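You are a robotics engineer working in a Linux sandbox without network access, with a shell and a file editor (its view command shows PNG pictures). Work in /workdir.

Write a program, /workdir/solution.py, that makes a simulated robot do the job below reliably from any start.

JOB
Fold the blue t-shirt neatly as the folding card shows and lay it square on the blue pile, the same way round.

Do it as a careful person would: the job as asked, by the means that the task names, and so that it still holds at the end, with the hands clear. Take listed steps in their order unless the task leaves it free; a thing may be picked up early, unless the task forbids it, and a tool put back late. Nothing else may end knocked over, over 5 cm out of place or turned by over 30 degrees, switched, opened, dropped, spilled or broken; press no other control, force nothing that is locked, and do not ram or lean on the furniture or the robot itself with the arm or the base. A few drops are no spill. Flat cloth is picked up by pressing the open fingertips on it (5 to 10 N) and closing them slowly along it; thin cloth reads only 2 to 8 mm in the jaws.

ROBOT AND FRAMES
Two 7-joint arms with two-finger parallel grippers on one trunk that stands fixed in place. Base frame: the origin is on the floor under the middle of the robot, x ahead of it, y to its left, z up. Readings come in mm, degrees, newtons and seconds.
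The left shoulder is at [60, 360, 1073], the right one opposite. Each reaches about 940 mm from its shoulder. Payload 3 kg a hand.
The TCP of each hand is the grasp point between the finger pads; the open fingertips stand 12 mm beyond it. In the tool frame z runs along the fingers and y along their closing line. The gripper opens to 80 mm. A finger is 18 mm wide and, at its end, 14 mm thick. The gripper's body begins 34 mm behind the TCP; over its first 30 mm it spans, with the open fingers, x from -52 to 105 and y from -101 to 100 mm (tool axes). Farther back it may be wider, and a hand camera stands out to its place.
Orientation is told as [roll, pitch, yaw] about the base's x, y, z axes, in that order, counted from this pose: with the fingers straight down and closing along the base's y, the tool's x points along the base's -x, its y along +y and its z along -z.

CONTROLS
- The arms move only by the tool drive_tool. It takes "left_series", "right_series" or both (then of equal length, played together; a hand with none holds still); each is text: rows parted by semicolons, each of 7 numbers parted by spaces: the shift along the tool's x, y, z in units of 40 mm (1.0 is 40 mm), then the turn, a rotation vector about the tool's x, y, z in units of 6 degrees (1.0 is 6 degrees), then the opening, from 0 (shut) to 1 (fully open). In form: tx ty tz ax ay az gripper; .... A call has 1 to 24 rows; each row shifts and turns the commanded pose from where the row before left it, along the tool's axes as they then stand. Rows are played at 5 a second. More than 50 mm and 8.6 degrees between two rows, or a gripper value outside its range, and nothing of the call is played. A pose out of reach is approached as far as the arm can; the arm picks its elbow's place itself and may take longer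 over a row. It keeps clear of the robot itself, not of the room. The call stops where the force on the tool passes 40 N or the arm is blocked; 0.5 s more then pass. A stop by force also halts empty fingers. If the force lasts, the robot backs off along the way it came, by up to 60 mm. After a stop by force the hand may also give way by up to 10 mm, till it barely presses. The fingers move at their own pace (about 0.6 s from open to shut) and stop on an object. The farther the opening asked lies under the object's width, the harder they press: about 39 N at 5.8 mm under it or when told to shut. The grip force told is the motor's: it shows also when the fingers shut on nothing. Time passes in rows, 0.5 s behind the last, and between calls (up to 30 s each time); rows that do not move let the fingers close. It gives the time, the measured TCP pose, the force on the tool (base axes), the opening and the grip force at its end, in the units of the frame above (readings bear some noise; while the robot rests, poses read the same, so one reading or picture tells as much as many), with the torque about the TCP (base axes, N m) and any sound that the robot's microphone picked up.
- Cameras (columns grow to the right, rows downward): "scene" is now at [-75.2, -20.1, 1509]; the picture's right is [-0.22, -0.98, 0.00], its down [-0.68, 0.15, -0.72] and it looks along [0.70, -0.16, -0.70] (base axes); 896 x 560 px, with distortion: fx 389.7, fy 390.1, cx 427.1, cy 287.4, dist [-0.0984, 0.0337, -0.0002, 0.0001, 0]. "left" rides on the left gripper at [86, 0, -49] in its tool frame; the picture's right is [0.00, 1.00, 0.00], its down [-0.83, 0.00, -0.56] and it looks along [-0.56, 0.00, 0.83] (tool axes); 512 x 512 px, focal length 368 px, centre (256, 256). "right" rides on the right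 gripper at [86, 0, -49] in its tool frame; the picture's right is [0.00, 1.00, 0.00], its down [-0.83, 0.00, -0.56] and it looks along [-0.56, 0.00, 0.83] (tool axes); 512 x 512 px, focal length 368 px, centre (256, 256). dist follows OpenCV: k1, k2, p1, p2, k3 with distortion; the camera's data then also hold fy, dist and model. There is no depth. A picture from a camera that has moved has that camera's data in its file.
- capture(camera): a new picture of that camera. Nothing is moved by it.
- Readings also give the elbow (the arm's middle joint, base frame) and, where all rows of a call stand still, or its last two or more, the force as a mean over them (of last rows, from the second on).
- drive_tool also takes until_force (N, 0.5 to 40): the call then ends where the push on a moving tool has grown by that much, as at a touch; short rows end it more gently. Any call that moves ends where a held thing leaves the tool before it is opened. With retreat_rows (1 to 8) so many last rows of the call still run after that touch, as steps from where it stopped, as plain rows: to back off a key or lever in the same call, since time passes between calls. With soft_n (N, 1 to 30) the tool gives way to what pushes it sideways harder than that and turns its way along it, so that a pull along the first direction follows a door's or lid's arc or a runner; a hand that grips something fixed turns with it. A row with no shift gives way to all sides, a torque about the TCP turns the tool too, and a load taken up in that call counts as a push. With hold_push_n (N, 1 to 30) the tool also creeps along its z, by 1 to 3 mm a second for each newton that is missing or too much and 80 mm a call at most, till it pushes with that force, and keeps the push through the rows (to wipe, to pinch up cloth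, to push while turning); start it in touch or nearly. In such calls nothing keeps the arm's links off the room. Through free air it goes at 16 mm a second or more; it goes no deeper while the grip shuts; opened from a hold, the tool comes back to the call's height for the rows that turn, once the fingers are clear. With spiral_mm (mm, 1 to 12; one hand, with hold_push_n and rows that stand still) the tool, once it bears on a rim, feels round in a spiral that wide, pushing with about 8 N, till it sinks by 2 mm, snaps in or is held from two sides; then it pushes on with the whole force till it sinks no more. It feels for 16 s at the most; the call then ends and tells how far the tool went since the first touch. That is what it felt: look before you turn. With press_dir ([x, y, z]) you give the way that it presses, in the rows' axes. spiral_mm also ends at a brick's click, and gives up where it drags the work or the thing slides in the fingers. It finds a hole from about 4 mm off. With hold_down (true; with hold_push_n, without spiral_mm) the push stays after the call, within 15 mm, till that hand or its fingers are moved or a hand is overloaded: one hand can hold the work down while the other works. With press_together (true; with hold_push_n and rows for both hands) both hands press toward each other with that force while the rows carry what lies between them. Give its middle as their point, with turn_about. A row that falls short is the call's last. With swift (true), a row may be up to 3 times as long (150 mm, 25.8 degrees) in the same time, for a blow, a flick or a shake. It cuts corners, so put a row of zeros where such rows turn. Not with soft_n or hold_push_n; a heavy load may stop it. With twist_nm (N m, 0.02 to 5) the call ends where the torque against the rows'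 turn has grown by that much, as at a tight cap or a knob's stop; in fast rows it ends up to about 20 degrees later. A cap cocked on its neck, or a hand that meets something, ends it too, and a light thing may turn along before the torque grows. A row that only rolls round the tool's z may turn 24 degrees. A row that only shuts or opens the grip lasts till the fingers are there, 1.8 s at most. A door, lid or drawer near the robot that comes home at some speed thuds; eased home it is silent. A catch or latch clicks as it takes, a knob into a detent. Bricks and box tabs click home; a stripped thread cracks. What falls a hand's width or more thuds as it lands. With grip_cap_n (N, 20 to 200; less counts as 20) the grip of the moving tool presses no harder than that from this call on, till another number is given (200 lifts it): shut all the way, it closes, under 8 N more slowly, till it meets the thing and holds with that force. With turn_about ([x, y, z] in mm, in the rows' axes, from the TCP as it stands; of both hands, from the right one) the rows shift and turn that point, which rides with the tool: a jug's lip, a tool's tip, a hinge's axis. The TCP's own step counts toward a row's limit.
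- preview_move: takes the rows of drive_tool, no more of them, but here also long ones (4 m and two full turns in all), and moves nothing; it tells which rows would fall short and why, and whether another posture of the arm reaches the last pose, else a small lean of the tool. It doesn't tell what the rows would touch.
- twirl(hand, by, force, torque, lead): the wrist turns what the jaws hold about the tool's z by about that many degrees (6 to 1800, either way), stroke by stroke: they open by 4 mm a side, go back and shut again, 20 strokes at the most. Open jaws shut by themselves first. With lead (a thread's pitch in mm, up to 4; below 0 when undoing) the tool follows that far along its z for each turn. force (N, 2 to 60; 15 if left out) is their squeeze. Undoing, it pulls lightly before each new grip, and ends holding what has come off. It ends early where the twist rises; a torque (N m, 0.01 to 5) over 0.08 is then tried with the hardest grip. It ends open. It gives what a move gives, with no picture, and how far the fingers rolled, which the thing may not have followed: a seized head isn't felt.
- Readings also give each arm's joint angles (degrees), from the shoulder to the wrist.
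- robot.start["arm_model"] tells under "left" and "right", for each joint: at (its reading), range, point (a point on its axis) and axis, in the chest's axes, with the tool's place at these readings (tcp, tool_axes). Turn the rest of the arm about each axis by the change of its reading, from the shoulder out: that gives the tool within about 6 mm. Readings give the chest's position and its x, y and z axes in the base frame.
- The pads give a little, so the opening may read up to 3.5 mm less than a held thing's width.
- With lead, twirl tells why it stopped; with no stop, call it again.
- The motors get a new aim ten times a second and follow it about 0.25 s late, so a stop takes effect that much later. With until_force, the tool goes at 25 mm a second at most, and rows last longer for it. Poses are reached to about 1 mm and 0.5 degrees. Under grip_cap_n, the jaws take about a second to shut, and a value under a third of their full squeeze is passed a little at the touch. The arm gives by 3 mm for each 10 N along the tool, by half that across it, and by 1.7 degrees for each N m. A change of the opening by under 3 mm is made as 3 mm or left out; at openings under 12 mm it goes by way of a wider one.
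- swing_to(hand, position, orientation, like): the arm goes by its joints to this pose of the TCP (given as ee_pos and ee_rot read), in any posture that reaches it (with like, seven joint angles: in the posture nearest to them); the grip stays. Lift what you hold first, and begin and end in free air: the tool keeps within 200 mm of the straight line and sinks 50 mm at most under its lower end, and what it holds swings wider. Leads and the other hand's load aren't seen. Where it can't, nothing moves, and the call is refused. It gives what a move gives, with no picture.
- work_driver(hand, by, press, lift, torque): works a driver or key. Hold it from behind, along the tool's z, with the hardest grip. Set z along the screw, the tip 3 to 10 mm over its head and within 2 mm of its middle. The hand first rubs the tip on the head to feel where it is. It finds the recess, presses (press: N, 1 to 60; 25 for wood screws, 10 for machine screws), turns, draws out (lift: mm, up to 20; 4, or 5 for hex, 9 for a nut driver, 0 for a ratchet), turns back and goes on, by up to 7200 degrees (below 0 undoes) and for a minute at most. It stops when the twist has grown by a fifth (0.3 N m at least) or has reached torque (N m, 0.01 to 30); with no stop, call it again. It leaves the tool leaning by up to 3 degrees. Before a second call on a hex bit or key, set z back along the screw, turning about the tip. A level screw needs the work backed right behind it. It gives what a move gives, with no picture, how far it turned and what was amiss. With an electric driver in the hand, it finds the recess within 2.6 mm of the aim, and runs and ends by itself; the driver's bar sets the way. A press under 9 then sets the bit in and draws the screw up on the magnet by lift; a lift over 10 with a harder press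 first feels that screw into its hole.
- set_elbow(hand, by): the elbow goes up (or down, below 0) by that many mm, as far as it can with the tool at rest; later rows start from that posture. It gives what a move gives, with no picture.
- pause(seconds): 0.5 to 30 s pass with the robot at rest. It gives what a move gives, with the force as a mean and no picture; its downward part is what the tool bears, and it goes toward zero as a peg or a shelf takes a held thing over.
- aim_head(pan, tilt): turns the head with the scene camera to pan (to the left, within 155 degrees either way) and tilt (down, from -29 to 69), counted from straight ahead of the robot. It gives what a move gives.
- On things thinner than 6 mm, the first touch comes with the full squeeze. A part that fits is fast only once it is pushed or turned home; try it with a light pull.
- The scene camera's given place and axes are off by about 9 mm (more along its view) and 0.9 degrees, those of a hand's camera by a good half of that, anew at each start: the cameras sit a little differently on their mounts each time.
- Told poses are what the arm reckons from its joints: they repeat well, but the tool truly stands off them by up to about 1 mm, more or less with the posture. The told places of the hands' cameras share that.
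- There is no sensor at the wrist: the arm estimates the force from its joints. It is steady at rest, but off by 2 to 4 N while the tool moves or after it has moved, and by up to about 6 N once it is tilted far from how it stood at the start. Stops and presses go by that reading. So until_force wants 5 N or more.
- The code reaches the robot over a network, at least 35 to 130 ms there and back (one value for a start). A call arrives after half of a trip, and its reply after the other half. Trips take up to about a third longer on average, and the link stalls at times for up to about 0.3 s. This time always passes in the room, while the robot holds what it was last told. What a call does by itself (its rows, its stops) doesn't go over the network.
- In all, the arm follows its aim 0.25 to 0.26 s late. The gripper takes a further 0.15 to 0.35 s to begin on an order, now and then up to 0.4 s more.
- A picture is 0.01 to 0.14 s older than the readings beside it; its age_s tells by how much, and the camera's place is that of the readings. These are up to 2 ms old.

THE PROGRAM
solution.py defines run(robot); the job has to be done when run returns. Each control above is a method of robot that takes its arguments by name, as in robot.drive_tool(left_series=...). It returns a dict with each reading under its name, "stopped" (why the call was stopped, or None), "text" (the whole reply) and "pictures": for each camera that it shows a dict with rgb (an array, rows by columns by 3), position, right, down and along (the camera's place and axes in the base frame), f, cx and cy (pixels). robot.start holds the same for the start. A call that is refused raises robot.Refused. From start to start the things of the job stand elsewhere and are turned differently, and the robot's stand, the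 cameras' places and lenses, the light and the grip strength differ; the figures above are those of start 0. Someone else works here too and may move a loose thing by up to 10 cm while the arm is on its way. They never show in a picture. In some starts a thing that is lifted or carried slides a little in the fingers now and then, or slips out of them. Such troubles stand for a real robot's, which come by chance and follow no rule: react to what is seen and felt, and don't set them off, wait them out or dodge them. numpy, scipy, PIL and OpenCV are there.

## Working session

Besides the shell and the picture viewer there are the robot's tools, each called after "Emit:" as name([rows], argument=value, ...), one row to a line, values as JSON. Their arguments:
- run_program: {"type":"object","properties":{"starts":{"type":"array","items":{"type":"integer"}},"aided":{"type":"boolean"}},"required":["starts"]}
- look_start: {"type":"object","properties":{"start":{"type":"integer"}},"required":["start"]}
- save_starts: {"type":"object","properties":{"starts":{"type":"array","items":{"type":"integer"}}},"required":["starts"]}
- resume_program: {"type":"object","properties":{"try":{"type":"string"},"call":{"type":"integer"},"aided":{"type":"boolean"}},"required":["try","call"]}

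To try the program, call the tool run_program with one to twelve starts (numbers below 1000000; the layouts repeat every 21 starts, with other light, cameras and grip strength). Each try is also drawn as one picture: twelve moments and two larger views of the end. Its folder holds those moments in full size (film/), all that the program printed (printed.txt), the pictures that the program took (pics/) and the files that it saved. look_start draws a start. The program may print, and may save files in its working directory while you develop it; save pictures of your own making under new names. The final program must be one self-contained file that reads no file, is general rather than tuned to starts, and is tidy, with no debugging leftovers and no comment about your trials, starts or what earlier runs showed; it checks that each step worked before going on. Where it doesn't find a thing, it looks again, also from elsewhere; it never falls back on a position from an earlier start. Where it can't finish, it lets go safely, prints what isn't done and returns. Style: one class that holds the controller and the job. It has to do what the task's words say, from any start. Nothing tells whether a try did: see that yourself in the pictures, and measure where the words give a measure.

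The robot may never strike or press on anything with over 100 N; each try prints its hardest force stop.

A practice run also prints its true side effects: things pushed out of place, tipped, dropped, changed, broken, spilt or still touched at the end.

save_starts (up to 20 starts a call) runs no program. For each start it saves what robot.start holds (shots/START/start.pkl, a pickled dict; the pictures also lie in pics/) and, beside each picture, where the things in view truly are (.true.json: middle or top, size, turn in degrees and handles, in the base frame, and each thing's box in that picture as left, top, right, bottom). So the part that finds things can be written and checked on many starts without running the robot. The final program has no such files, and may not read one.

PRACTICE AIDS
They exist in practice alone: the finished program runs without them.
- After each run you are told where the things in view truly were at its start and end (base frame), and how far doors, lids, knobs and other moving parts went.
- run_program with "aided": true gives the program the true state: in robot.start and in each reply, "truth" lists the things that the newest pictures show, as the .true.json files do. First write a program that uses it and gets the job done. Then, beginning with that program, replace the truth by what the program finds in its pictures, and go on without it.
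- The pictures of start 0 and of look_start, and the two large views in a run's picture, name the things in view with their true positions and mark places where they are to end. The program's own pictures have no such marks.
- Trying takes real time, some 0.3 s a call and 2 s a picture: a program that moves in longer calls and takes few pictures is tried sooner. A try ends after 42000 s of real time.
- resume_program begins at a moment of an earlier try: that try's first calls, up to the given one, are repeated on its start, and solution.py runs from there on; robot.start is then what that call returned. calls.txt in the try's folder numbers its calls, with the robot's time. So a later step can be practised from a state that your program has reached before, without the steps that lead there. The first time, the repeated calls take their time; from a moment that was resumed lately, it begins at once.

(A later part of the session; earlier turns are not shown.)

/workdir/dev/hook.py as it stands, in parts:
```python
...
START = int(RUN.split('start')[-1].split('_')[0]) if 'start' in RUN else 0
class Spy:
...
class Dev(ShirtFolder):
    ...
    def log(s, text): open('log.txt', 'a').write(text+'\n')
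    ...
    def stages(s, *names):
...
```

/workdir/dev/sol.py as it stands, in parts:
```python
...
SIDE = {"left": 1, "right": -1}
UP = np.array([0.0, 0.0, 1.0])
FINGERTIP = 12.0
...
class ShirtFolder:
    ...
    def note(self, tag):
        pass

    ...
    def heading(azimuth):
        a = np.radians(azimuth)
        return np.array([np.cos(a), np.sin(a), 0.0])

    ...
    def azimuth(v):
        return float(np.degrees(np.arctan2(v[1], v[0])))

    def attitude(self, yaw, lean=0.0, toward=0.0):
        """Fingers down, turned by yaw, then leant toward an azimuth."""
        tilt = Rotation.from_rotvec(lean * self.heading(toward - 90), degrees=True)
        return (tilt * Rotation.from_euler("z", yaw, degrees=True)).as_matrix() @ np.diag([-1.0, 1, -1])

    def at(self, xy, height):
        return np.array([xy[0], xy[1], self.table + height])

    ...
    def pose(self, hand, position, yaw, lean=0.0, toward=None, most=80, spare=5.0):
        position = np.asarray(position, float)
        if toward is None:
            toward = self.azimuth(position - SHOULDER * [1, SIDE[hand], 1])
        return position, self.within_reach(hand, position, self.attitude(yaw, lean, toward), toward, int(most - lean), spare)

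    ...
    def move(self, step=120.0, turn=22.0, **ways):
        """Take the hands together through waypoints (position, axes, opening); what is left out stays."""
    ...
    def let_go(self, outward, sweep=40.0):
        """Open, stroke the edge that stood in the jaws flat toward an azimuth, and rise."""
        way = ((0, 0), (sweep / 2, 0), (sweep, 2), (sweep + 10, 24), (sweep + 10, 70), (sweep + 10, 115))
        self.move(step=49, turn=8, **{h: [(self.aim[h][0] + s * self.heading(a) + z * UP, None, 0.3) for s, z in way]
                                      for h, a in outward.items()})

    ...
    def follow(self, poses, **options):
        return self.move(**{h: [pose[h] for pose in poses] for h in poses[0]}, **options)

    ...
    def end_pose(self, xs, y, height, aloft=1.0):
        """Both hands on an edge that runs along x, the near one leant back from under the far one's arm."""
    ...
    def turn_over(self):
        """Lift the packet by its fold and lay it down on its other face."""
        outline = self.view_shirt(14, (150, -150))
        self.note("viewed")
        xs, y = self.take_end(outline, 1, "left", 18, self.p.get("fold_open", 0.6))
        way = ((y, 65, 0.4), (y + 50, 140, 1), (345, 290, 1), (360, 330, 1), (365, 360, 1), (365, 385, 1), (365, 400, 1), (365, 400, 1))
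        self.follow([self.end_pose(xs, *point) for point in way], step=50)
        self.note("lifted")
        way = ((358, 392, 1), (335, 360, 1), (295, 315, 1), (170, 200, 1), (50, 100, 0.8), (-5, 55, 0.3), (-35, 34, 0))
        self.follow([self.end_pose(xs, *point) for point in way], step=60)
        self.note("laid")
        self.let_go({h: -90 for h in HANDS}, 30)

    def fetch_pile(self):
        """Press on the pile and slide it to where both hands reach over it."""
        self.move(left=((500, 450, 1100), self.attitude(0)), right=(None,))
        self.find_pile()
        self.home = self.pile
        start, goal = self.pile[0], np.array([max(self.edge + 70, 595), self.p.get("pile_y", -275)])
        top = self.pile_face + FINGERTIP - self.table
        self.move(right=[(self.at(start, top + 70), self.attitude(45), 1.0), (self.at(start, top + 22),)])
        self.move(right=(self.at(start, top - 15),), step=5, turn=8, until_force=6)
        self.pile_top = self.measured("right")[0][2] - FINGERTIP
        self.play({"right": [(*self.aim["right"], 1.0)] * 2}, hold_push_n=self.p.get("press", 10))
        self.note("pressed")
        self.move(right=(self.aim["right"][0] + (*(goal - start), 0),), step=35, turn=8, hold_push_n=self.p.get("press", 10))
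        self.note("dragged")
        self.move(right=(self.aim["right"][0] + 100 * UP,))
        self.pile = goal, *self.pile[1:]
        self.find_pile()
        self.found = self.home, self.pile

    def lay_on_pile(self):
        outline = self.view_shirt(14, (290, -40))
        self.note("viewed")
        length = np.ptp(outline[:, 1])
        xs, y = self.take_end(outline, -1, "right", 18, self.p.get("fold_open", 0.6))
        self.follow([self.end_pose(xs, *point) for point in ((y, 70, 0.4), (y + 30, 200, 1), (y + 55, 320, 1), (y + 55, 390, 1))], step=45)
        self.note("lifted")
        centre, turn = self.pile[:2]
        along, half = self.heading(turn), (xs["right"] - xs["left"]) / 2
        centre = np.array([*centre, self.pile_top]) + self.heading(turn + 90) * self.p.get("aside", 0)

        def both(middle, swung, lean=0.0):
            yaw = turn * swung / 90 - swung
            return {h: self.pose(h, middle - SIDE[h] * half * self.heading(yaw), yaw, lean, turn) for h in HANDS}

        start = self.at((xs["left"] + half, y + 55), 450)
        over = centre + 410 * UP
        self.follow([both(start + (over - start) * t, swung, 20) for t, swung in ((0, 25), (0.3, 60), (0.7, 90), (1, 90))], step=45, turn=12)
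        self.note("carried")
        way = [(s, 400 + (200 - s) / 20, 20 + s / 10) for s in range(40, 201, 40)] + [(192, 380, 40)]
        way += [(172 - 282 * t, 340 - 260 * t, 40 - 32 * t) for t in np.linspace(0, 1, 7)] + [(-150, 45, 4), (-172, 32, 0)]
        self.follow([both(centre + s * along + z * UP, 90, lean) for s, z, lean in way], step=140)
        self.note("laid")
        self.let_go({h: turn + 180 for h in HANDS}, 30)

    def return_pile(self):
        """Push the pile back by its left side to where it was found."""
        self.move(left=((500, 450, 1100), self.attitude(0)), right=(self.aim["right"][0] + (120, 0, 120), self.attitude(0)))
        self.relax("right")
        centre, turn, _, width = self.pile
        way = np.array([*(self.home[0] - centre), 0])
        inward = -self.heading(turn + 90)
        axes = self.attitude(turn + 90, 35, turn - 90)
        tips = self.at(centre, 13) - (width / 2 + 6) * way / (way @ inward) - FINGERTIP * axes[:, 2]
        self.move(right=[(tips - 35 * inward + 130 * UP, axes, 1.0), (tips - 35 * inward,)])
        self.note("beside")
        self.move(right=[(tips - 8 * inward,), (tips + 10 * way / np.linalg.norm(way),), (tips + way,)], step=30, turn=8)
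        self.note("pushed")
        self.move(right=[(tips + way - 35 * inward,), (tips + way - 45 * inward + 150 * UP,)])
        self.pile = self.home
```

```bash
cd /workdir; for k in 3 7 17; do echo "-- $k"; sed -e 's/ own\[.*top[0-9]*//; s/ w[0-9][0-9.]*//g; s/ @.*//; s/folded blue //g' runs/019_start$k/log.txt | grep -vE '^ *found \((5|\(\[[5-8]..\.[0-9 ]*, *0)' | awk '/fold_far_sleeve/{p=1} p' | cut -c1-260; done
```

```text
-- 3
41 == fold_far_sleeve t55.8 L[640,170,1120] R[599,-253,954] J[-1,15,21,91,-3,82,20][-28,12,40,126,-10,46,-106]
43 viewed t59.5 L[640,170,1120] R[640,-231,1121] J[-1,15,21,91,-3,82,20][11,11,1,95,2,82,12]
45 pinch t64.2 L[784,257,819] R[538,256,819] J[-2,52,14,79,-14,51,15][52,55,3,74,-29,42,74]
47 hem up t66.1 L[784,257,1165] R[538,257,1164] J[-8,38,22,53,0,89,9][45,30,12,71,-17,58,61]
48 hem folded t69.2 L[784,-43,841] R[538,-43,839] J[22,66,13,52,-14,51,34][41,24,-10,131,-38,11,69]
49 == fold_hem t71.6 L[783,-83,956] R[537,-83,954] J[26,62,13,43,-13,61,36][33,5,-3,137,-26,23,52]
50 viewed t73.3 L[640,150,1121] R[640,-149,1119] J[3,16,18,89,-2,83,22][23,16,-4,90,4,82,18]
52 pinch t77.5 L[784,190,818] R[539,190,818] J[5,54,11,75,-11,52,18][54,46,-4,92,-24,32,71]
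54 lifted t80.5 L[784,365,1200] R[539,365,1193] J[-16,36,20,51,3,90,0][56,44,4,51,-17,45,67]
55 laid t85.7 L[785,-34,835] R[539,-33,834] J[7,74,45,50,-50,59,44][48,25,-15,130,-30,10,64]
56 == turn_over t88.6 L[784,-75,950] R[538,-74,949] J[15,70,45,37,-45,69,42][42,6,-11,136,-24,22,53]
58 viewed t94.5 L[641,292,1119] R[640,-39,1120] J[6,10,0,98,1,80,6][34,25,-7,76,7,86,26]
60 pinch t99.3 L[536,-35,820] R[785,-34,819] J[48,31,-9,120,-32,16,70][27,68,-6,47,6,65,22]
62 lifted t102.6 L[537,19,1189] R[784,21,1191] J[27,-9,8,119,2,46,34][24,40,2,51,14,64,20]
   SHORT call 63 {'left': ([602.0, -152.0, 1204.0], [543.0, 48.0, 1223.0]), 'right': ([601.0, -398.0, 1204.0], [776.0, -14.0, 1232.0])} left hand out of reach, approached as far as the arm can: row 2 (row 2: the arm would meet the other arm; short by 10.0 mm a
64 carried t104.9 L[543,48,1223] R[776,-14,1232] J[26,-9,8,113,-5,57,22][14,35,21,56,-18,66,49]
65 laid t109.4 L[430,-150,825] R[427,-396,826] J[33,37,22,108,-21,39,-23][-8,4,3,162,-1,15,86]
66 == lay_on_pile t112.0 L[390,-150,941] R[387,-396,941] J[30,21,28,113,-13,49,-24][-10,-26,4,167,3,39,82] F[-2,0,0] 
75 pressed t123.7 L[498,450,1100] R[776,-674,789] J[-10,-18,-2,134,-1,64,-11][-20,67,-7,54,7,59,-71] F1,7
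76 dragged t124.7 L[499,450,1100] R[763,-636,788] J[-10,-18,-2,134,-1,64,-11][-17,59,-7,69,7,52,-70] F[0,-5,7] [775,-653,768]/None [780,-665,749]/None folding card[1137,-653,879]/None
81 == fetch_pile t129.8 L[499,450,1100] R[748,-574,1109] J[-10,-18,-2,134,-1,64,-11][-6,28,-8,76,-19,71,-98] F[0,0,0] [774,-653,769]/None [780,-665,749]/None
   found ((([ 778.1, -673.8]), 0.0, 355.0, 284.0), (([ 771.4, -657.1]), -1.7357025146484375, 352.65630208267805, 281.93119100913543))
(array([ 832.1, -823.8]), 0.0, 355.0, 284.0)
83 beside t134.8 L[499,449,1100] R[718,-465,759] J[-9,-18,-2,134,-1,64,-11][8,50,-13,95,-38,44,-59]
85 pushed t137.0 L[498,450,1100] R[778,-665,764] J[-9,-18,-2,134,-1,64,-11][-10,66,-12,66,-33,46,-80] F[0,3,9] [833,-819,749]/None [830,-818,769]/None folding card[1137,-653,879]/None
86 == return_pile t138.5 L[499,450,1100] R[778,-621,909] J[-9,-18,-2,134,-1,64,-11][-6,47,-11,77,-33,54,-82] F[2,-2,-1] [830,-818,769]/None [833,-819,749]/None folding card[1137,-653,879]/None
90 == final t142.3 L[499,450,1100] R[551,-823,928] J[-9,-18,-2,134,-1,64,-11][-47,25,2,110,34,31,-73] F[-3,-1,-1] [830,-818,769]/None [833,-819,749]/None
-- 7
41 == fold_far_sleeve t52.4 L[618,170,1119] R[600,-253,954] J[11,10,8,97,1,81,18][-27,11,39,126,-10,46,-107]
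43 viewed t56.1 L[618,170,1119] R[618,-229,1120] J[11,10,8,97,1,81,18][10,8,3,100,2,80,13]
45 pinch t60.2 L[784,257,817] R[531,256,820] J[6,51,3,79,-3,50,9][51,54,5,75,-31,42,75]
47 hem up t62.7 L[785,256,1165] R[531,256,1164] J[-2,37,10,53,8,89,7][43,28,15,73,-18,57,62]
48 hem folded t66.6 L[785,-43,840] R[532,-43,840] J[27,66,4,52,-4,51,30][40,23,-8,131,-41,12,72]
49 == fold_hem t68.8 L[785,-83,954] R[532,-84,954] J[30,62,4,42,-4,61,33][32,4,-1,138,-26,23,53]
50 viewed t71.3 L[618,150,1120] R[617,-151,1119] J[16,12,4,95,2,81,20][23,11,-4,95,3,81,18]
52 pinch t75.9 L[785,190,818] R[531,189,820] J[12,53,1,74,-1,52,14][53,45,-3,94,-27,32,73]
54 lifted t80.1 L[785,365,1200] R[532,364,1200] J[-35,50,68,49,-33,95,13][55,42,6,52,-19,46,68]
55 laid t83.3 L[784,-35,833] R[532,-36,834] J[7,76,48,50,-52,60,45][47,24,-14,131,-33,10,67]
56 == turn_over t85.8 L[785,-74,950] R[532,-76,949] J[15,71,47,37,-47,70,42][40,6,-9,137,-25,22,53]
58 viewed t91.1 L[618,291,1120] R[618,-41,1119] J[-8,6,16,103,0,79,8][34,21,-6,82,6,85,27]
60 pinch t95.9 L[530,-35,821] R[784,-34,818] J[39,30,0,120,-42,18,78][27,68,-6,47,6,65,22]
62 lifted t99.5 L[532,19,1190] R[784,20,1189] J[16,-10,19,120,5,45,32][24,40,2,51,13,65,20]
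64 carried t103.7 L[595,-150,1203] R[596,-400,1204] J[32,28,22,66,-26,76,-36][26,-18,-28,122,-10,54,92]
65 laid t108.1 L[422,-149,826] R[424,-401,826] J[28,37,27,109,-26,40,-19][24,4,-29,162,8,15,78]
66 == lay_on_pile t110.5 L[381,-150,941] R[383,-402,941] J[25,22,35,114,-16,49,-22][18,-30,-30,167,-22,42,98] F[2,-1,0] 
76 pressed t123.0 L[500,450,1100] R[713,-702,788] J[-16,-18,4,134,1,65,-13][-25,55,-4,76,4,49,-75] F1,8
77 dragged t123.8 L[500,450,1100] R[713,-702,788] J[-16,-18,4,134,1,65,-13][-25,55,-4,76,4,49,-75] F[1,-3,7] [716,-699,768]/None [722,-707,749]/None folding card[1072,-726,879]/None
82 == fetch_pile t127.9 L[500,450,1100] R[697,-638,1117] J[-16,-18,4,134,1,65,-13][-16,21,-4,87,-21,66,-101] F[1,1,2] [716,-699,769]/None [722,-707,749]/None
   found ((([ 714., -701.]), 0.0, 352.0, 281.0), (([ 714. , -701.3]), 0.0, 352.0, 281.0))
(array([ 768., -851.]), 0.0, 352.0, 281.0)
84 beside t132.5 L[501,450,1100] R[662,-513,766] J[-16,-18,4,134,1,65,-13][0,42,-10,108,-51,37,-53]
   SHORT call 85 {'right': ([715.0, -698.0, 763.0], [691.0, -629.0, 769.0])} stopped in row 6 (right hand): the force on the tool passed its limit at 40 N (the readings are from after the stop); the commanded pose is now the measured one
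86 pushed t134.2 L[500,450,1100] R[691,-629,769] J[-16,-18,4,134,1,65,-13][-10,48,-10,96,-48,36,-66] F[1,3,0] [742,-774,749]/None [738,-786,769]/None folding card[1072,-726,879]/None
   SHORT call 87 {'right': ([715.0, -653.0, 913.0], [704.0, -643.0, 770.0])} stopped in row 2 (right hand): the force on the tool passed its limit at 40 N (the readings are from after the stop); the commanded pose is now the measured one
87 == return_pile t135.2 L[501,450,1100] R[704,-643,770] J[-16,-18,4,134,1,65,-13][-11,51,-10,92,-47,37,-69] F[0,3,0] [749,-789,749]/None [745,-800,769]/None folding card[1072,-726,879]/None
91 == final t139.8 L[500,450,1100] R[487,-850,933] J[-16,-18,4,134,1,65,-13][-55,22,4,115,35,32,-80] F[1,-1,1] [745,-800,769]/None [749,-789,749]/None
-- 17
41 == fold_far_sleeve t56.6 L[668,170,1119] R[618,-254,953] J[7,20,12,83,-2,85,19][-18,14,30,122,-9,47,-108]
   found (([539.2,  -0. ]), ([ 872.2, -232. ]))
42 viewed t58.6 L[668,170,1120] R[667,-230,1119] J[7,20,12,83,-2,85,19][-3,17,17,88,-3,84,15]
44 pinch t62.3 L[803,257,818] R[565,257,818] J[4,55,6,72,-6,53,11][46,60,11,67,-35,47,74]
46 hem up t64.1 L[803,257,1166] R[566,256,1164] J[-7,38,20,54,2,83,8][37,35,23,64,-24,61,61]
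47 hem folded t67.4 L[803,-44,841] R[565,-44,839] J[24,67,9,53,-11,44,33][24,26,5,125,-48,16,74]
48 == fold_hem t70.4 L[804,-83,954] R[566,-83,954] J[27,64,9,40,-10,56,34][14,9,14,132,-29,24,53]
49 viewed t73.4 L[668,150,1120] R[668,-150,1118] J[1,22,22,81,-5,85,23][6,22,15,81,-3,85,21]
51 pinch t77.8 L[803,190,818] R[566,190,819] J[4,58,13,66,-14,57,19][42,49,9,86,-37,37,76]
53 lifted t81.5 L[804,364,1200] R[566,366,1198] J[-16,36,21,52,2,84,-1][47,46,17,51,-31,39,72]
54 laid t85.7 L[803,-34,833] R[566,-35,832] J[22,68,12,52,-15,46,33][29,27,1,124,-44,15,72]
55 == turn_over t88.6 L[802,-75,949] R[566,-75,948] J[26,65,12,39,-13,58,34][20,10,10,131,-28,24,54]
56 viewed t91.0 L[667,289,1119] R[668,-39,1119] J[-6,15,14,90,-3,83,9][17,32,14,66,-4,90,30]
58 pinch t95.1 L[565,-36,820] R[803,-34,819] J[34,34,3,114,-42,20,75][19,68,10,48,-14,59,29]
60 lifted t98.6 L[566,19,1185] R[804,21,1189] J[8,-5,25,115,4,45,31][13,43,21,52,-1,58,23]
   SHORT call 61 {'left': ([647.0, -157.0, 1204.0], [566.0, 26.0, 1191.0]), 'right': ([611.0, -393.0, 1204.0], [800.0, 6.0, 1204.0])} left hand out of reach, approached as far as the arm can: row 1 (row 1: the arm would meet the other arm; short by 11.0 mm and
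62 carried t100.6 L[566,26,1191] R[800,6,1204] J[8,-6,25,114,3,47,28][-2,47,54,54,-38,61,44]
   SHORT call 63 {'left': ([477.0, -131.0, 826.0], [578.0, 7.0, 1193.0]), 'right': ([441.0, -366.0, 826.0], [771.0, -74.0, 1203.0])} left hand out of reach, approached as far as the arm can: row 1 (row 1: the arm would meet the other arm; short by 22.0 mm and 
63 laid t102.5 L[578,7,1193] R[771,-74,1203] J[9,-2,26,110,-2,49,23][-21,32,57,80,-33,52,62]
64 == lay_on_pile t105.4 L[539,13,1308] R[731,-68,1318] J[9,-8,25,99,1,65,22][-20,27,61,70,-28,65,60] F[-2,-1,0] 
74 pressed t120.2 L[501,449,1100] R[794,-682,789] J[-9,-18,-2,134,-1,64,-11][-24,75,1,38,-2,66,-68] F0,6
75 dragged t121.4 L[501,449,1100] R[761,-587,788] J[-9,-18,-2,134,-1,64,-11][-19,55,2,77,-2,47,-62] F[4,-4,10] [774,-608,768]/None [777,-617,749]/None folding card[1156,-680,879]/None
80 == fetch_pile t126.3 L[501,450,1100] R[745,-522,1118] J[-9,-18,-2,134,-1,64,-11][-11,25,4,79,-24,74,-91] F[-1,0,0] [773,-606,769]/None [776,-616,749]/None
   found ((([ 794.3, -680.9]), -8.939567565917969, 350.93193390149463, 281.14956551252646), (([ 767.2, -608.4]), -9.462326049804688, 352.6358256645534, 278.82068574378485))
(array([ 848.3, -830.9]), -8.939567565917969, 350.93193390149463, 281.14956551252646)
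82 beside t131.9 L[500,449,1099] R[715,-409,763] J[-9,-18,-2,134,-1,64,-11][4,50,-2,90,-41,56,-49]
   SHORT call 83 {'right': ([792.0, -667.0, 763.0], [789.0, -656.0, 770.0])} stopped in row 10 (right hand): the force on the tool passed its limit at 40 N (the readings are from after the stop); the commanded pose is now the measured one
84 pushed t134.7 L[500,449,1099] R[789,-656,770] J[-9,-18,-2,134,-1,64,-11][-13,71,-4,53,-36,60,-75] F[-2,1,3] [827,-809,749]/None [827,-819,769]/None folding card[1156,-680,879]/None
85 == return_pile t136.1 L[501,449,1099] R[800,-621,911] J[-9,-18,-2,134,-1,64,-11][-10,56,-3,59,-34,68,-79] F[-2,0,0] [827,-819,769]/None [827,-809,749]/None folding card[1156,-680,879]/None
89 == final t140.1 L[500,449,1099] R[568,-831,931] J[-9,-18,-2,134,-1,64,-11][-54,28,11,107,26,30,-66] F[-2,0,2] [827,-819,769]/None [827,-809,749]/None
```

```bash
cd /workdir
python - <<'E'
s=open('dev/sol.py').read()
def rep(a,b):
    global s
    assert s.count(a)==1,(s.count(a),a); s=s.replace(a,b)
a=s.index('        self.follow([self.end_pose(xs, *point) for point in ((y, 70, 0.4), (y + 30, 200'); b=s.index('        self.note("laid")\n        self.let_go({h: turn + 180')
s=s[:a]+'''        self.follow([self.end_pose(xs, *point) for point in ((y, 70, 0.4), (y + 30, 200, 1), (y + 55, 310, 1.2), (y + 60, 385, 1.2))], step=45)
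        self.note("lifted")
        centre, turn = self.pile[:2]
        along, half = self.heading(turn), (xs["right"] - xs["left"]) / 2
        centre = np.array([*centre, self.pile_top]) + self.heading(turn + 90) * self.p.get("aside", 0)

        def both(middle, swung, forward, inward):
            yaw = (turn - 90) * swung
            leans = {"left": (forward, -inward), "right": (forward * swung ** 2, inward)}
            return {h: self.pose(h, middle - SIDE[h] * half * self.heading(yaw), yaw, np.hypot(*lean), self.azimuth(lean))
                    for h, lean in leans.items()}

        start = self.at((xs["left"] + half, y + 60), 385)
        over = centre + 410 * UP
        way = [both(start + (over - start) * (t, t, z), swung, 24, inward)
               for t, z, swung, inward in ((0, 0.1, 0.25, 18), (0, 0.4, 0.5, 18), (0.15, 1, 0.75, 16), (0.5, 1, 1, 14), (1, 1, 1, 10), (1, 1, 1, 10))]
        self.follow(way, step=45, turn=12)
        self.note("carried")
        way = [(s, 400 + (200 - s) / 20, 24 + s / 12) for s in range(40, 201, 40)] + [(192, 380, 40)]
        way += [(172 - 282 * t, 340 - 260 * t, 40 - 32 * t) for t in np.linspace(0, 1, 7)] + [(-150, 45, 4), (-172, 32, 0)]
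        self.follow([both(centre + s * along + z * UP, 1, lean, z / 40) for s, z, lean in way], step=140)
'''+s[b:]
rep('''        axes = self.attitude(turn + 90, 35, turn - 90)
        tips = self.at(centre, 13)''','''        axes = self.attitude(turn + 90, self.p.get("push_lean", 32), turn - 90)
        tips = self.at(centre, 7.5)''')
rep('''(tips - 35 * inward + 130 * UP, axes, 1.0), (tips - 35 * inward,)])''','''(tips - 45 * inward + 130 * UP, axes, 1.0), (tips - 45 * inward + 25 * UP,)])''')
rep('''right=[(tips - 8 * inward,), (tips + 10''','''right=[(tips - 32 * inward + 3 * UP,), (tips - 22 * inward,), (tips - 8 * inward,), (tips + 10''')
s=s.replace('self.p.get("press", 10)','self.p.get("press", 14)')
rep('''        top = self.pile_face + FINGERTIP - self.table
        self.move(right=[(self.at(start, top + 70), self.attitude(45), 1.0), (self.at(start, top + 22),)])
        self.move(right=(self.at(start, top - 15),), step=5, turn=8, until_force=6)
''','''        top, spot = self.pile_face + FINGERTIP - self.table, start + (0, 30)
        self.move(right=[(self.at(spot, top + 70), self.attitude(45), 1.0), (self.at(spot, top + 20),)])
        self.move(right=(self.at(spot, top - 15),), step=5, turn=8, until_force=6)
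''')
rep('''        self.move(right=(self.aim["right"][0] + (*(goal - start), 0),), step=35,''','''        self.move(right=[(self.aim["right"][0] + (*(goal - start) * t, 0),) for t in (0.025, 1)], step=35,''')
open('dev/sol.py','w').write(s)
E
cat > dev/r6.py <<'E'
def run(robot):
    s = Dev(Spy(robot)); k=START%12; s.p['joints']=1
    s.p.update(tilt=[40,0,75,110][k%4], low=[550,525,575][k%3], closing=[55,45][k//6], hem_open=[.55,.45][k%2], fold_open=[.6,.8][(k//2)%2], pivot=[65,50][(k//3)%2], push_lean=[32,25][k%2])
    s.log(str(s.p))
    s.stages('survey','calibrate','find_front_edge','feel_table','find_pile','take_side','spread','fold_near_side','fold_far_side','fold_far_sleeve','fold_hem','turn_over','fetch_pile','lay_on_pile','return_pile','final')
E
cat dev/sol.py dev/hook.py dev/r6.py > solution.py; python -c "import solution"; cp dev/sol.py dev/sol_020.py
```

```text
(no output)
```

Emit:
run_program(starts=[0,1,2,3,4,5,6,7,8,9,10,11], aided=true)

```text
start 0: the program ran to its end; ended at 88 s after 71 calls; force stops 0; side effects: gown tee on the floor; picture: runs/020_start0/film.png
truly, at the start (base frame, mm): blue t-shirt middle [755.0, -169.0, 755.0], its own corners (two of the hem, then the upper outer ends) [[814.0, 105.0, 755.0], [786.0, 92.0, 742.0], [859.0, -56.0, 771.0], [624.0, -208.0, 751.0]], the middle of its top edge [786.0, -319.0, 747.0], 32% lying open
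truly, at the end (base frame, mm): blue t-shirt middle [510.0, 93.0, 27.0], its own corners (two of the hem, then the upper outer ends) [[464.0, -73.0, 5.0], [385.0, 69.0, 1.0], [560.0, -53.0, 1.0], [554.0, 87.0, 1.0]], the middle of its top edge [586.0, 72.0, 2.0], 19% lying open

start 1: the program ran to its end; ended at 163 s after 122 calls; force stops 2, the hardest at 40 N; side effects: gown pile was pushed out of place; picture: runs/020_start1/film.png
truly, at the start (base frame, mm): blue t-shirt middle [750.0, -189.0, 755.0], its own corners (two of the hem, then the upper outer ends) [[829.0, 80.0, 755.0], [800.0, 69.0, 742.0], [863.0, -84.0, 771.0], [617.0, -219.0, 751.0]], the middle of its top edge [770.0, -341.0, 747.0], 32% lying open
truly, at the end (base frame, mm): blue t-shirt middle [708.0, 114.0, 754.0], its own corners (two of the hem, then the upper outer ends) [[567.0, 140.0, 747.0], [630.0, -12.0, 784.0], [826.0, 286.0, 765.0], [753.0, 228.0, 754.0]], the middle of its top edge [686.0, 236.0, 742.0], 34% lying open; folded blue t-shirt middle [752.0, -607.0, 749.0], turned -91.0 degrees; folded blue t-shirt middle [762.0, -626.0, 769.0], turned -90.0 degrees

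start 2: the program ran to its end; ended at 65 s after 53 calls; force stops 1, the hardest at 69 N; side effects: none; picture: runs/020_start2/film.png
truly, at the start (base frame, mm): blue t-shirt middle [661.0, -207.0, 755.0], its own corners (two of the hem, then the upper outer ends) [[732.0, 64.0, 755.0], [703.0, 53.0, 742.0], [770.0, -99.0, 771.0], [528.0, -241.0, 751.0]], the middle of its top edge [685.0, -358.0, 747.0], 32% lying open
truly, at the end (base frame, mm): blue t-shirt middle [810.0, 176.0, 758.0], its own corners (two of the hem, then the upper outer ends) [[630.0, 274.0, 755.0], [920.0, 218.0, 794.0], [761.0, 7.0, 744.0], [828.0, 120.0, 764.0]], the middle of its top edge [988.0, 57.0, 753.0], 27% lying open

start 3: the program ran to its end; ended at 167 s after 121 calls; force stops 1, the hardest at 40 N; side effects: gown pile was pushed out of place; picture: runs/020_start3/film.png
truly, at the start (base frame, mm): blue t-shirt middle [777.0, -188.0, 755.0], its own corners (two of the hem, then the upper outer ends) [[853.0, 82.0, 755.0], [824.0, 71.0, 742.0], [888.0, -82.0, 771.0], [644.0, -219.0, 751.0]], the middle of its top edge [799.0, -340.0, 747.0], 32% lying open
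truly, at the end (base frame, mm): blue t-shirt middle [647.0, -656.0, 784.0], its own corners (two of the hem, then the upper outer ends) [[758.0, -568.0, 757.0], [568.0, -788.0, 785.0], [702.0, -885.0, 773.0], [757.0, -674.0, 786.0]], the middle of its top edge [878.0, -727.0, 742.0], 42% lying open; folded blue t-shirt middle [651.0, -674.0, 769.0], turned -126.0 degrees; folded blue t-shirt middle [648.0, -657.0, 709.0], turned -126.0 degrees

start 4: the program ran to its end; ended at 172 s after 122 calls; force stops 0; side effects: none; picture: runs/020_start4/film.png
truly, at the start (base frame, mm): blue t-shirt middle [745.0, -171.0, 755.0], its own corners (two of the hem, then the upper outer ends) [[781.0, 108.0, 755.0], [754.0, 93.0, 742.0], [840.0, -49.0, 771.0], [618.0, -220.0, 751.0]], the middle of its top edge [788.0, -317.0, 747.0], 32% lying open
truly, at the end (base frame, mm): blue t-shirt middle [741.0, -681.0, 782.0], its own corners (two of the hem, then the upper outer ends) [[818.0, -572.0, 776.0], [751.0, -874.0, 759.0], [864.0, -785.0, 801.0], [865.0, -647.0, 780.0]], the middle of its top edge [960.0, -675.0, 749.0], 39% lying open; folded blue t-shirt middle [762.0, -715.0, 769.0], turned -89.0 degrees; folded blue t-shirt middle [768.0, -723.0, 749.0], turned -92.0 degrees

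start 5: the program ran to its end; ended at 162 s after 121 calls; force stops 2, the hardest at 40 N; side effects: gown pile was pushed out of place; picture: runs/020_start5/film.png
truly, at the start (base frame, mm): blue t-shirt middle [717.0, -244.0, 755.0], its own corners (two of the hem, then the upper outer ends) [[774.0, 31.0, 755.0], [746.0, 18.0, 742.0], [821.0, -130.0, 771.0], [587.0, -285.0, 751.0]], the middle of its top edge [749.0, -394.0, 747.0], 32% lying open
truly, at the end (base frame, mm): blue t-shirt middle [650.0, -564.0, 785.0], its own corners (two of the hem, then the upper outer ends) [[680.0, -458.0, 788.0], [660.0, -709.0, 790.0], [780.0, -708.0, 781.0], [800.0, -471.0, 787.0]], the middle of its top edge [865.0, -554.0, 746.0], 38% lying open; folded blue t-shirt middle [665.0, -567.0, 769.0], turned -92.0 degrees; folded blue t-shirt middle [670.0, -570.0, 749.0], turned -93.0 degrees

start 6: the program ran to its end; ended at 88 s after 77 calls; force stops 0; side effects: gown tee on the floor; picture: runs/020_start6/film.png
truly, at the start (base frame, mm): blue t-shirt middle [779.0, -184.0, 755.0], its own corners (two of the hem, then the upper outer ends) [[844.0, 89.0, 755.0], [815.0, 77.0, 742.0], [885.0, -73.0, 771.0], [647.0, -221.0, 751.0]], the middle of its top edge [806.0, -335.0, 747.0], 32% lying open
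truly, at the end (base frame, mm): blue t-shirt middle [515.0, 21.0, 29.0], its own corners (two of the hem, then the upper outer ends) [[430.0, -97.0, 2.0], [352.0, 27.0, 5.0], [521.0, -109.0, 8.0], [473.0, 87.0, 1.0]], the middle of its top edge [582.0, -68.0, 2.0], 16% lying open

start 7: the program ran to its end; ended at 189 s after 130 calls; force stops 2, the hardest at 40 N; side effects: gown pile was pushed out of place; picture: runs/020_start7/film.png
truly, at the start (base frame, mm): blue t-shirt middle [676.0, -253.0, 755.0], its own corners (two of the hem, then the upper outer ends) [[750.0, 17.0, 755.0], [721.0, 6.0, 742.0], [786.0, -146.0, 771.0], [543.0, -285.0, 751.0]], the middle of its top edge [698.0, -404.0, 747.0], 32% lying open
truly, at the end (base frame, mm): blue t-shirt middle [683.0, -47.0, 753.0], its own corners (two of the hem, then the upper outer ends) [[575.0, -76.0, 745.0], [781.0, 8.0, 754.0], [776.0, 114.0, 742.0], [618.0, 59.0, 742.0]], the middle of its top edge [589.0, 176.0, 742.0], 35% lying open; folded blue t-shirt middle [699.0, -632.0, 769.0], turned -90.0 degrees; folded blue t-shirt middle [702.0, -624.0, 749.0], turned -91.0 degrees

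start 8: the program ran to its end; ended at 100 s after 77 calls; force stops 0; side effects: gown tee on the floor; picture: runs/020_start8/film.png
truly, at the start (base frame, mm): blue t-shirt middle [745.0, -171.0, 755.0], its own corners (two of the hem, then the upper outer ends) [[782.0, 107.0, 755.0], [755.0, 92.0, 742.0], [840.0, -50.0, 771.0], [618.0, -221.0, 751.0]], the middle of its top edge [788.0, -318.0, 747.0], 32% lying open
truly, at the end (base frame, mm): blue t-shirt middle [523.0, 15.0, 21.0], its own corners (two of the hem, then the upper outer ends) [[499.0, -71.0, 8.0], [371.0, 50.0, 11.0], [470.0, -241.0, 1.0], [572.0, 130.0, 1.0]], the middle of its top edge [553.0, -135.0, 1.0], 21% lying open

start 9: the program ran to its end; ended at 181 s after 121 calls; force stops 0; side effects: none; picture: runs/020_start9/film.png
truly, at the start (base frame, mm): blue t-shirt middle [729.0, -206.0, 755.0], its own corners (two of the hem, then the upper outer ends) [[778.0, 71.0, 755.0], [750.0, 57.0, 742.0], [829.0, -89.0, 771.0], [599.0, -249.0, 751.0]], the middle of its top edge [765.0, -354.0, 747.0], 32% lying open
truly, at the end (base frame, mm): blue t-shirt middle [691.0, -741.0, 789.0], its own corners (two of the hem, then the upper outer ends) [[756.0, -665.0, 783.0], [716.0, -837.0, 785.0], [821.0, -862.0, 780.0], [861.0, -701.0, 781.0]], the middle of its top edge [899.0, -726.0, 746.0], 36% lying open; folded blue t-shirt middle [702.0, -744.0, 769.0], turned -89.0 degrees; folded blue t-shirt middle [704.0, -748.0, 749.0], turned -89.0 degrees

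start 10: the program ran to its end; ended at 132 s after 100 calls; force stops 1, the hardest at 40 N; side effects: none; picture: runs/020_start10/film.png
truly, at the start (base frame, mm): blue t-shirt middle [760.0, -206.0, 755.0], its own corners (two of the hem, then the upper outer ends) [[842.0, 62.0, 755.0], [813.0, 52.0, 742.0], [874.0, -102.0, 771.0], [626.0, -234.0, 751.0]], the middle of its top edge [778.0, -358.0, 747.0], 32% lying open; folded blue t-shirt middle [710.0, -654.0, 769.0], turned -89.0 degrees; folded blue t-shirt middle [716.0, -662.0, 749.0], turned -91.0 degrees
truly, at the end (base frame, mm): blue t-shirt middle [669.0, 131.0, 754.0], its own corners (two of the hem, then the upper outer ends) [[549.0, 147.0, 743.0], [831.0, 122.0, 741.0], [868.0, 225.0, 741.0], [670.0, 259.0, 741.0]], the middle of its top edge [621.0, 311.0, 742.0], 40% lying open

start 11: the program ran to its end; ended at 179 s after 126 calls; force stops 2, the hardest at 40 N; side effects: gown pile was pushed out of place; picture: runs/020_start11/film.png
truly, at the start (base frame, mm): blue t-shirt middle [711.0, -231.0, 755.0], its own corners (two of the hem, then the upper outer ends) [[756.0, 47.0, 755.0], [729.0, 32.0, 742.0], [809.0, -112.0, 771.0], [582.0, -276.0, 751.0]], the middle of its top edge [749.0, -378.0, 747.0], 32% lying open
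truly, at the end (base frame, mm): blue t-shirt middle [695.0, -622.0, 787.0], its own corners (two of the hem, then the upper outer ends) [[735.0, -556.0, 791.0], [746.0, -796.0, 758.0], [813.0, -699.0, 783.0], [844.0, -596.0, 780.0]], the middle of its top edge [919.0, -601.0, 774.0], 36% lying open; folded blue t-shirt middle [729.0, -625.0, 769.0], turned -88.0 degrees; folded blue t-shirt middle [730.0, -623.0, 749.0], turned -90.0 degrees
```

```bash
cd /workdir; ls; ls dev; wc -l dev/sol.py dev/hook.py dev/r6.py
```

```text
dev
pics
runs
shots
solution.py
start0
base.py
c1.py
c2.py
c3.py
c4.py
cal.py
chain.py
e1.py
e2.py
e3.py
e4.py
e5.py
e6.py
fix010.pkl
g.py
hook.py
kin.py
l.sh
mk.sh
r1.py
r2.py
r3.py
r4.py
r5.py
r6.py
s.py
sol.py
sol_017.py
sol_020.py
st.py
t1.py
tl.py
v.py
  713 dev/sol.py
   65 dev/hook.py
    5 dev/r6.py
  783 total
```

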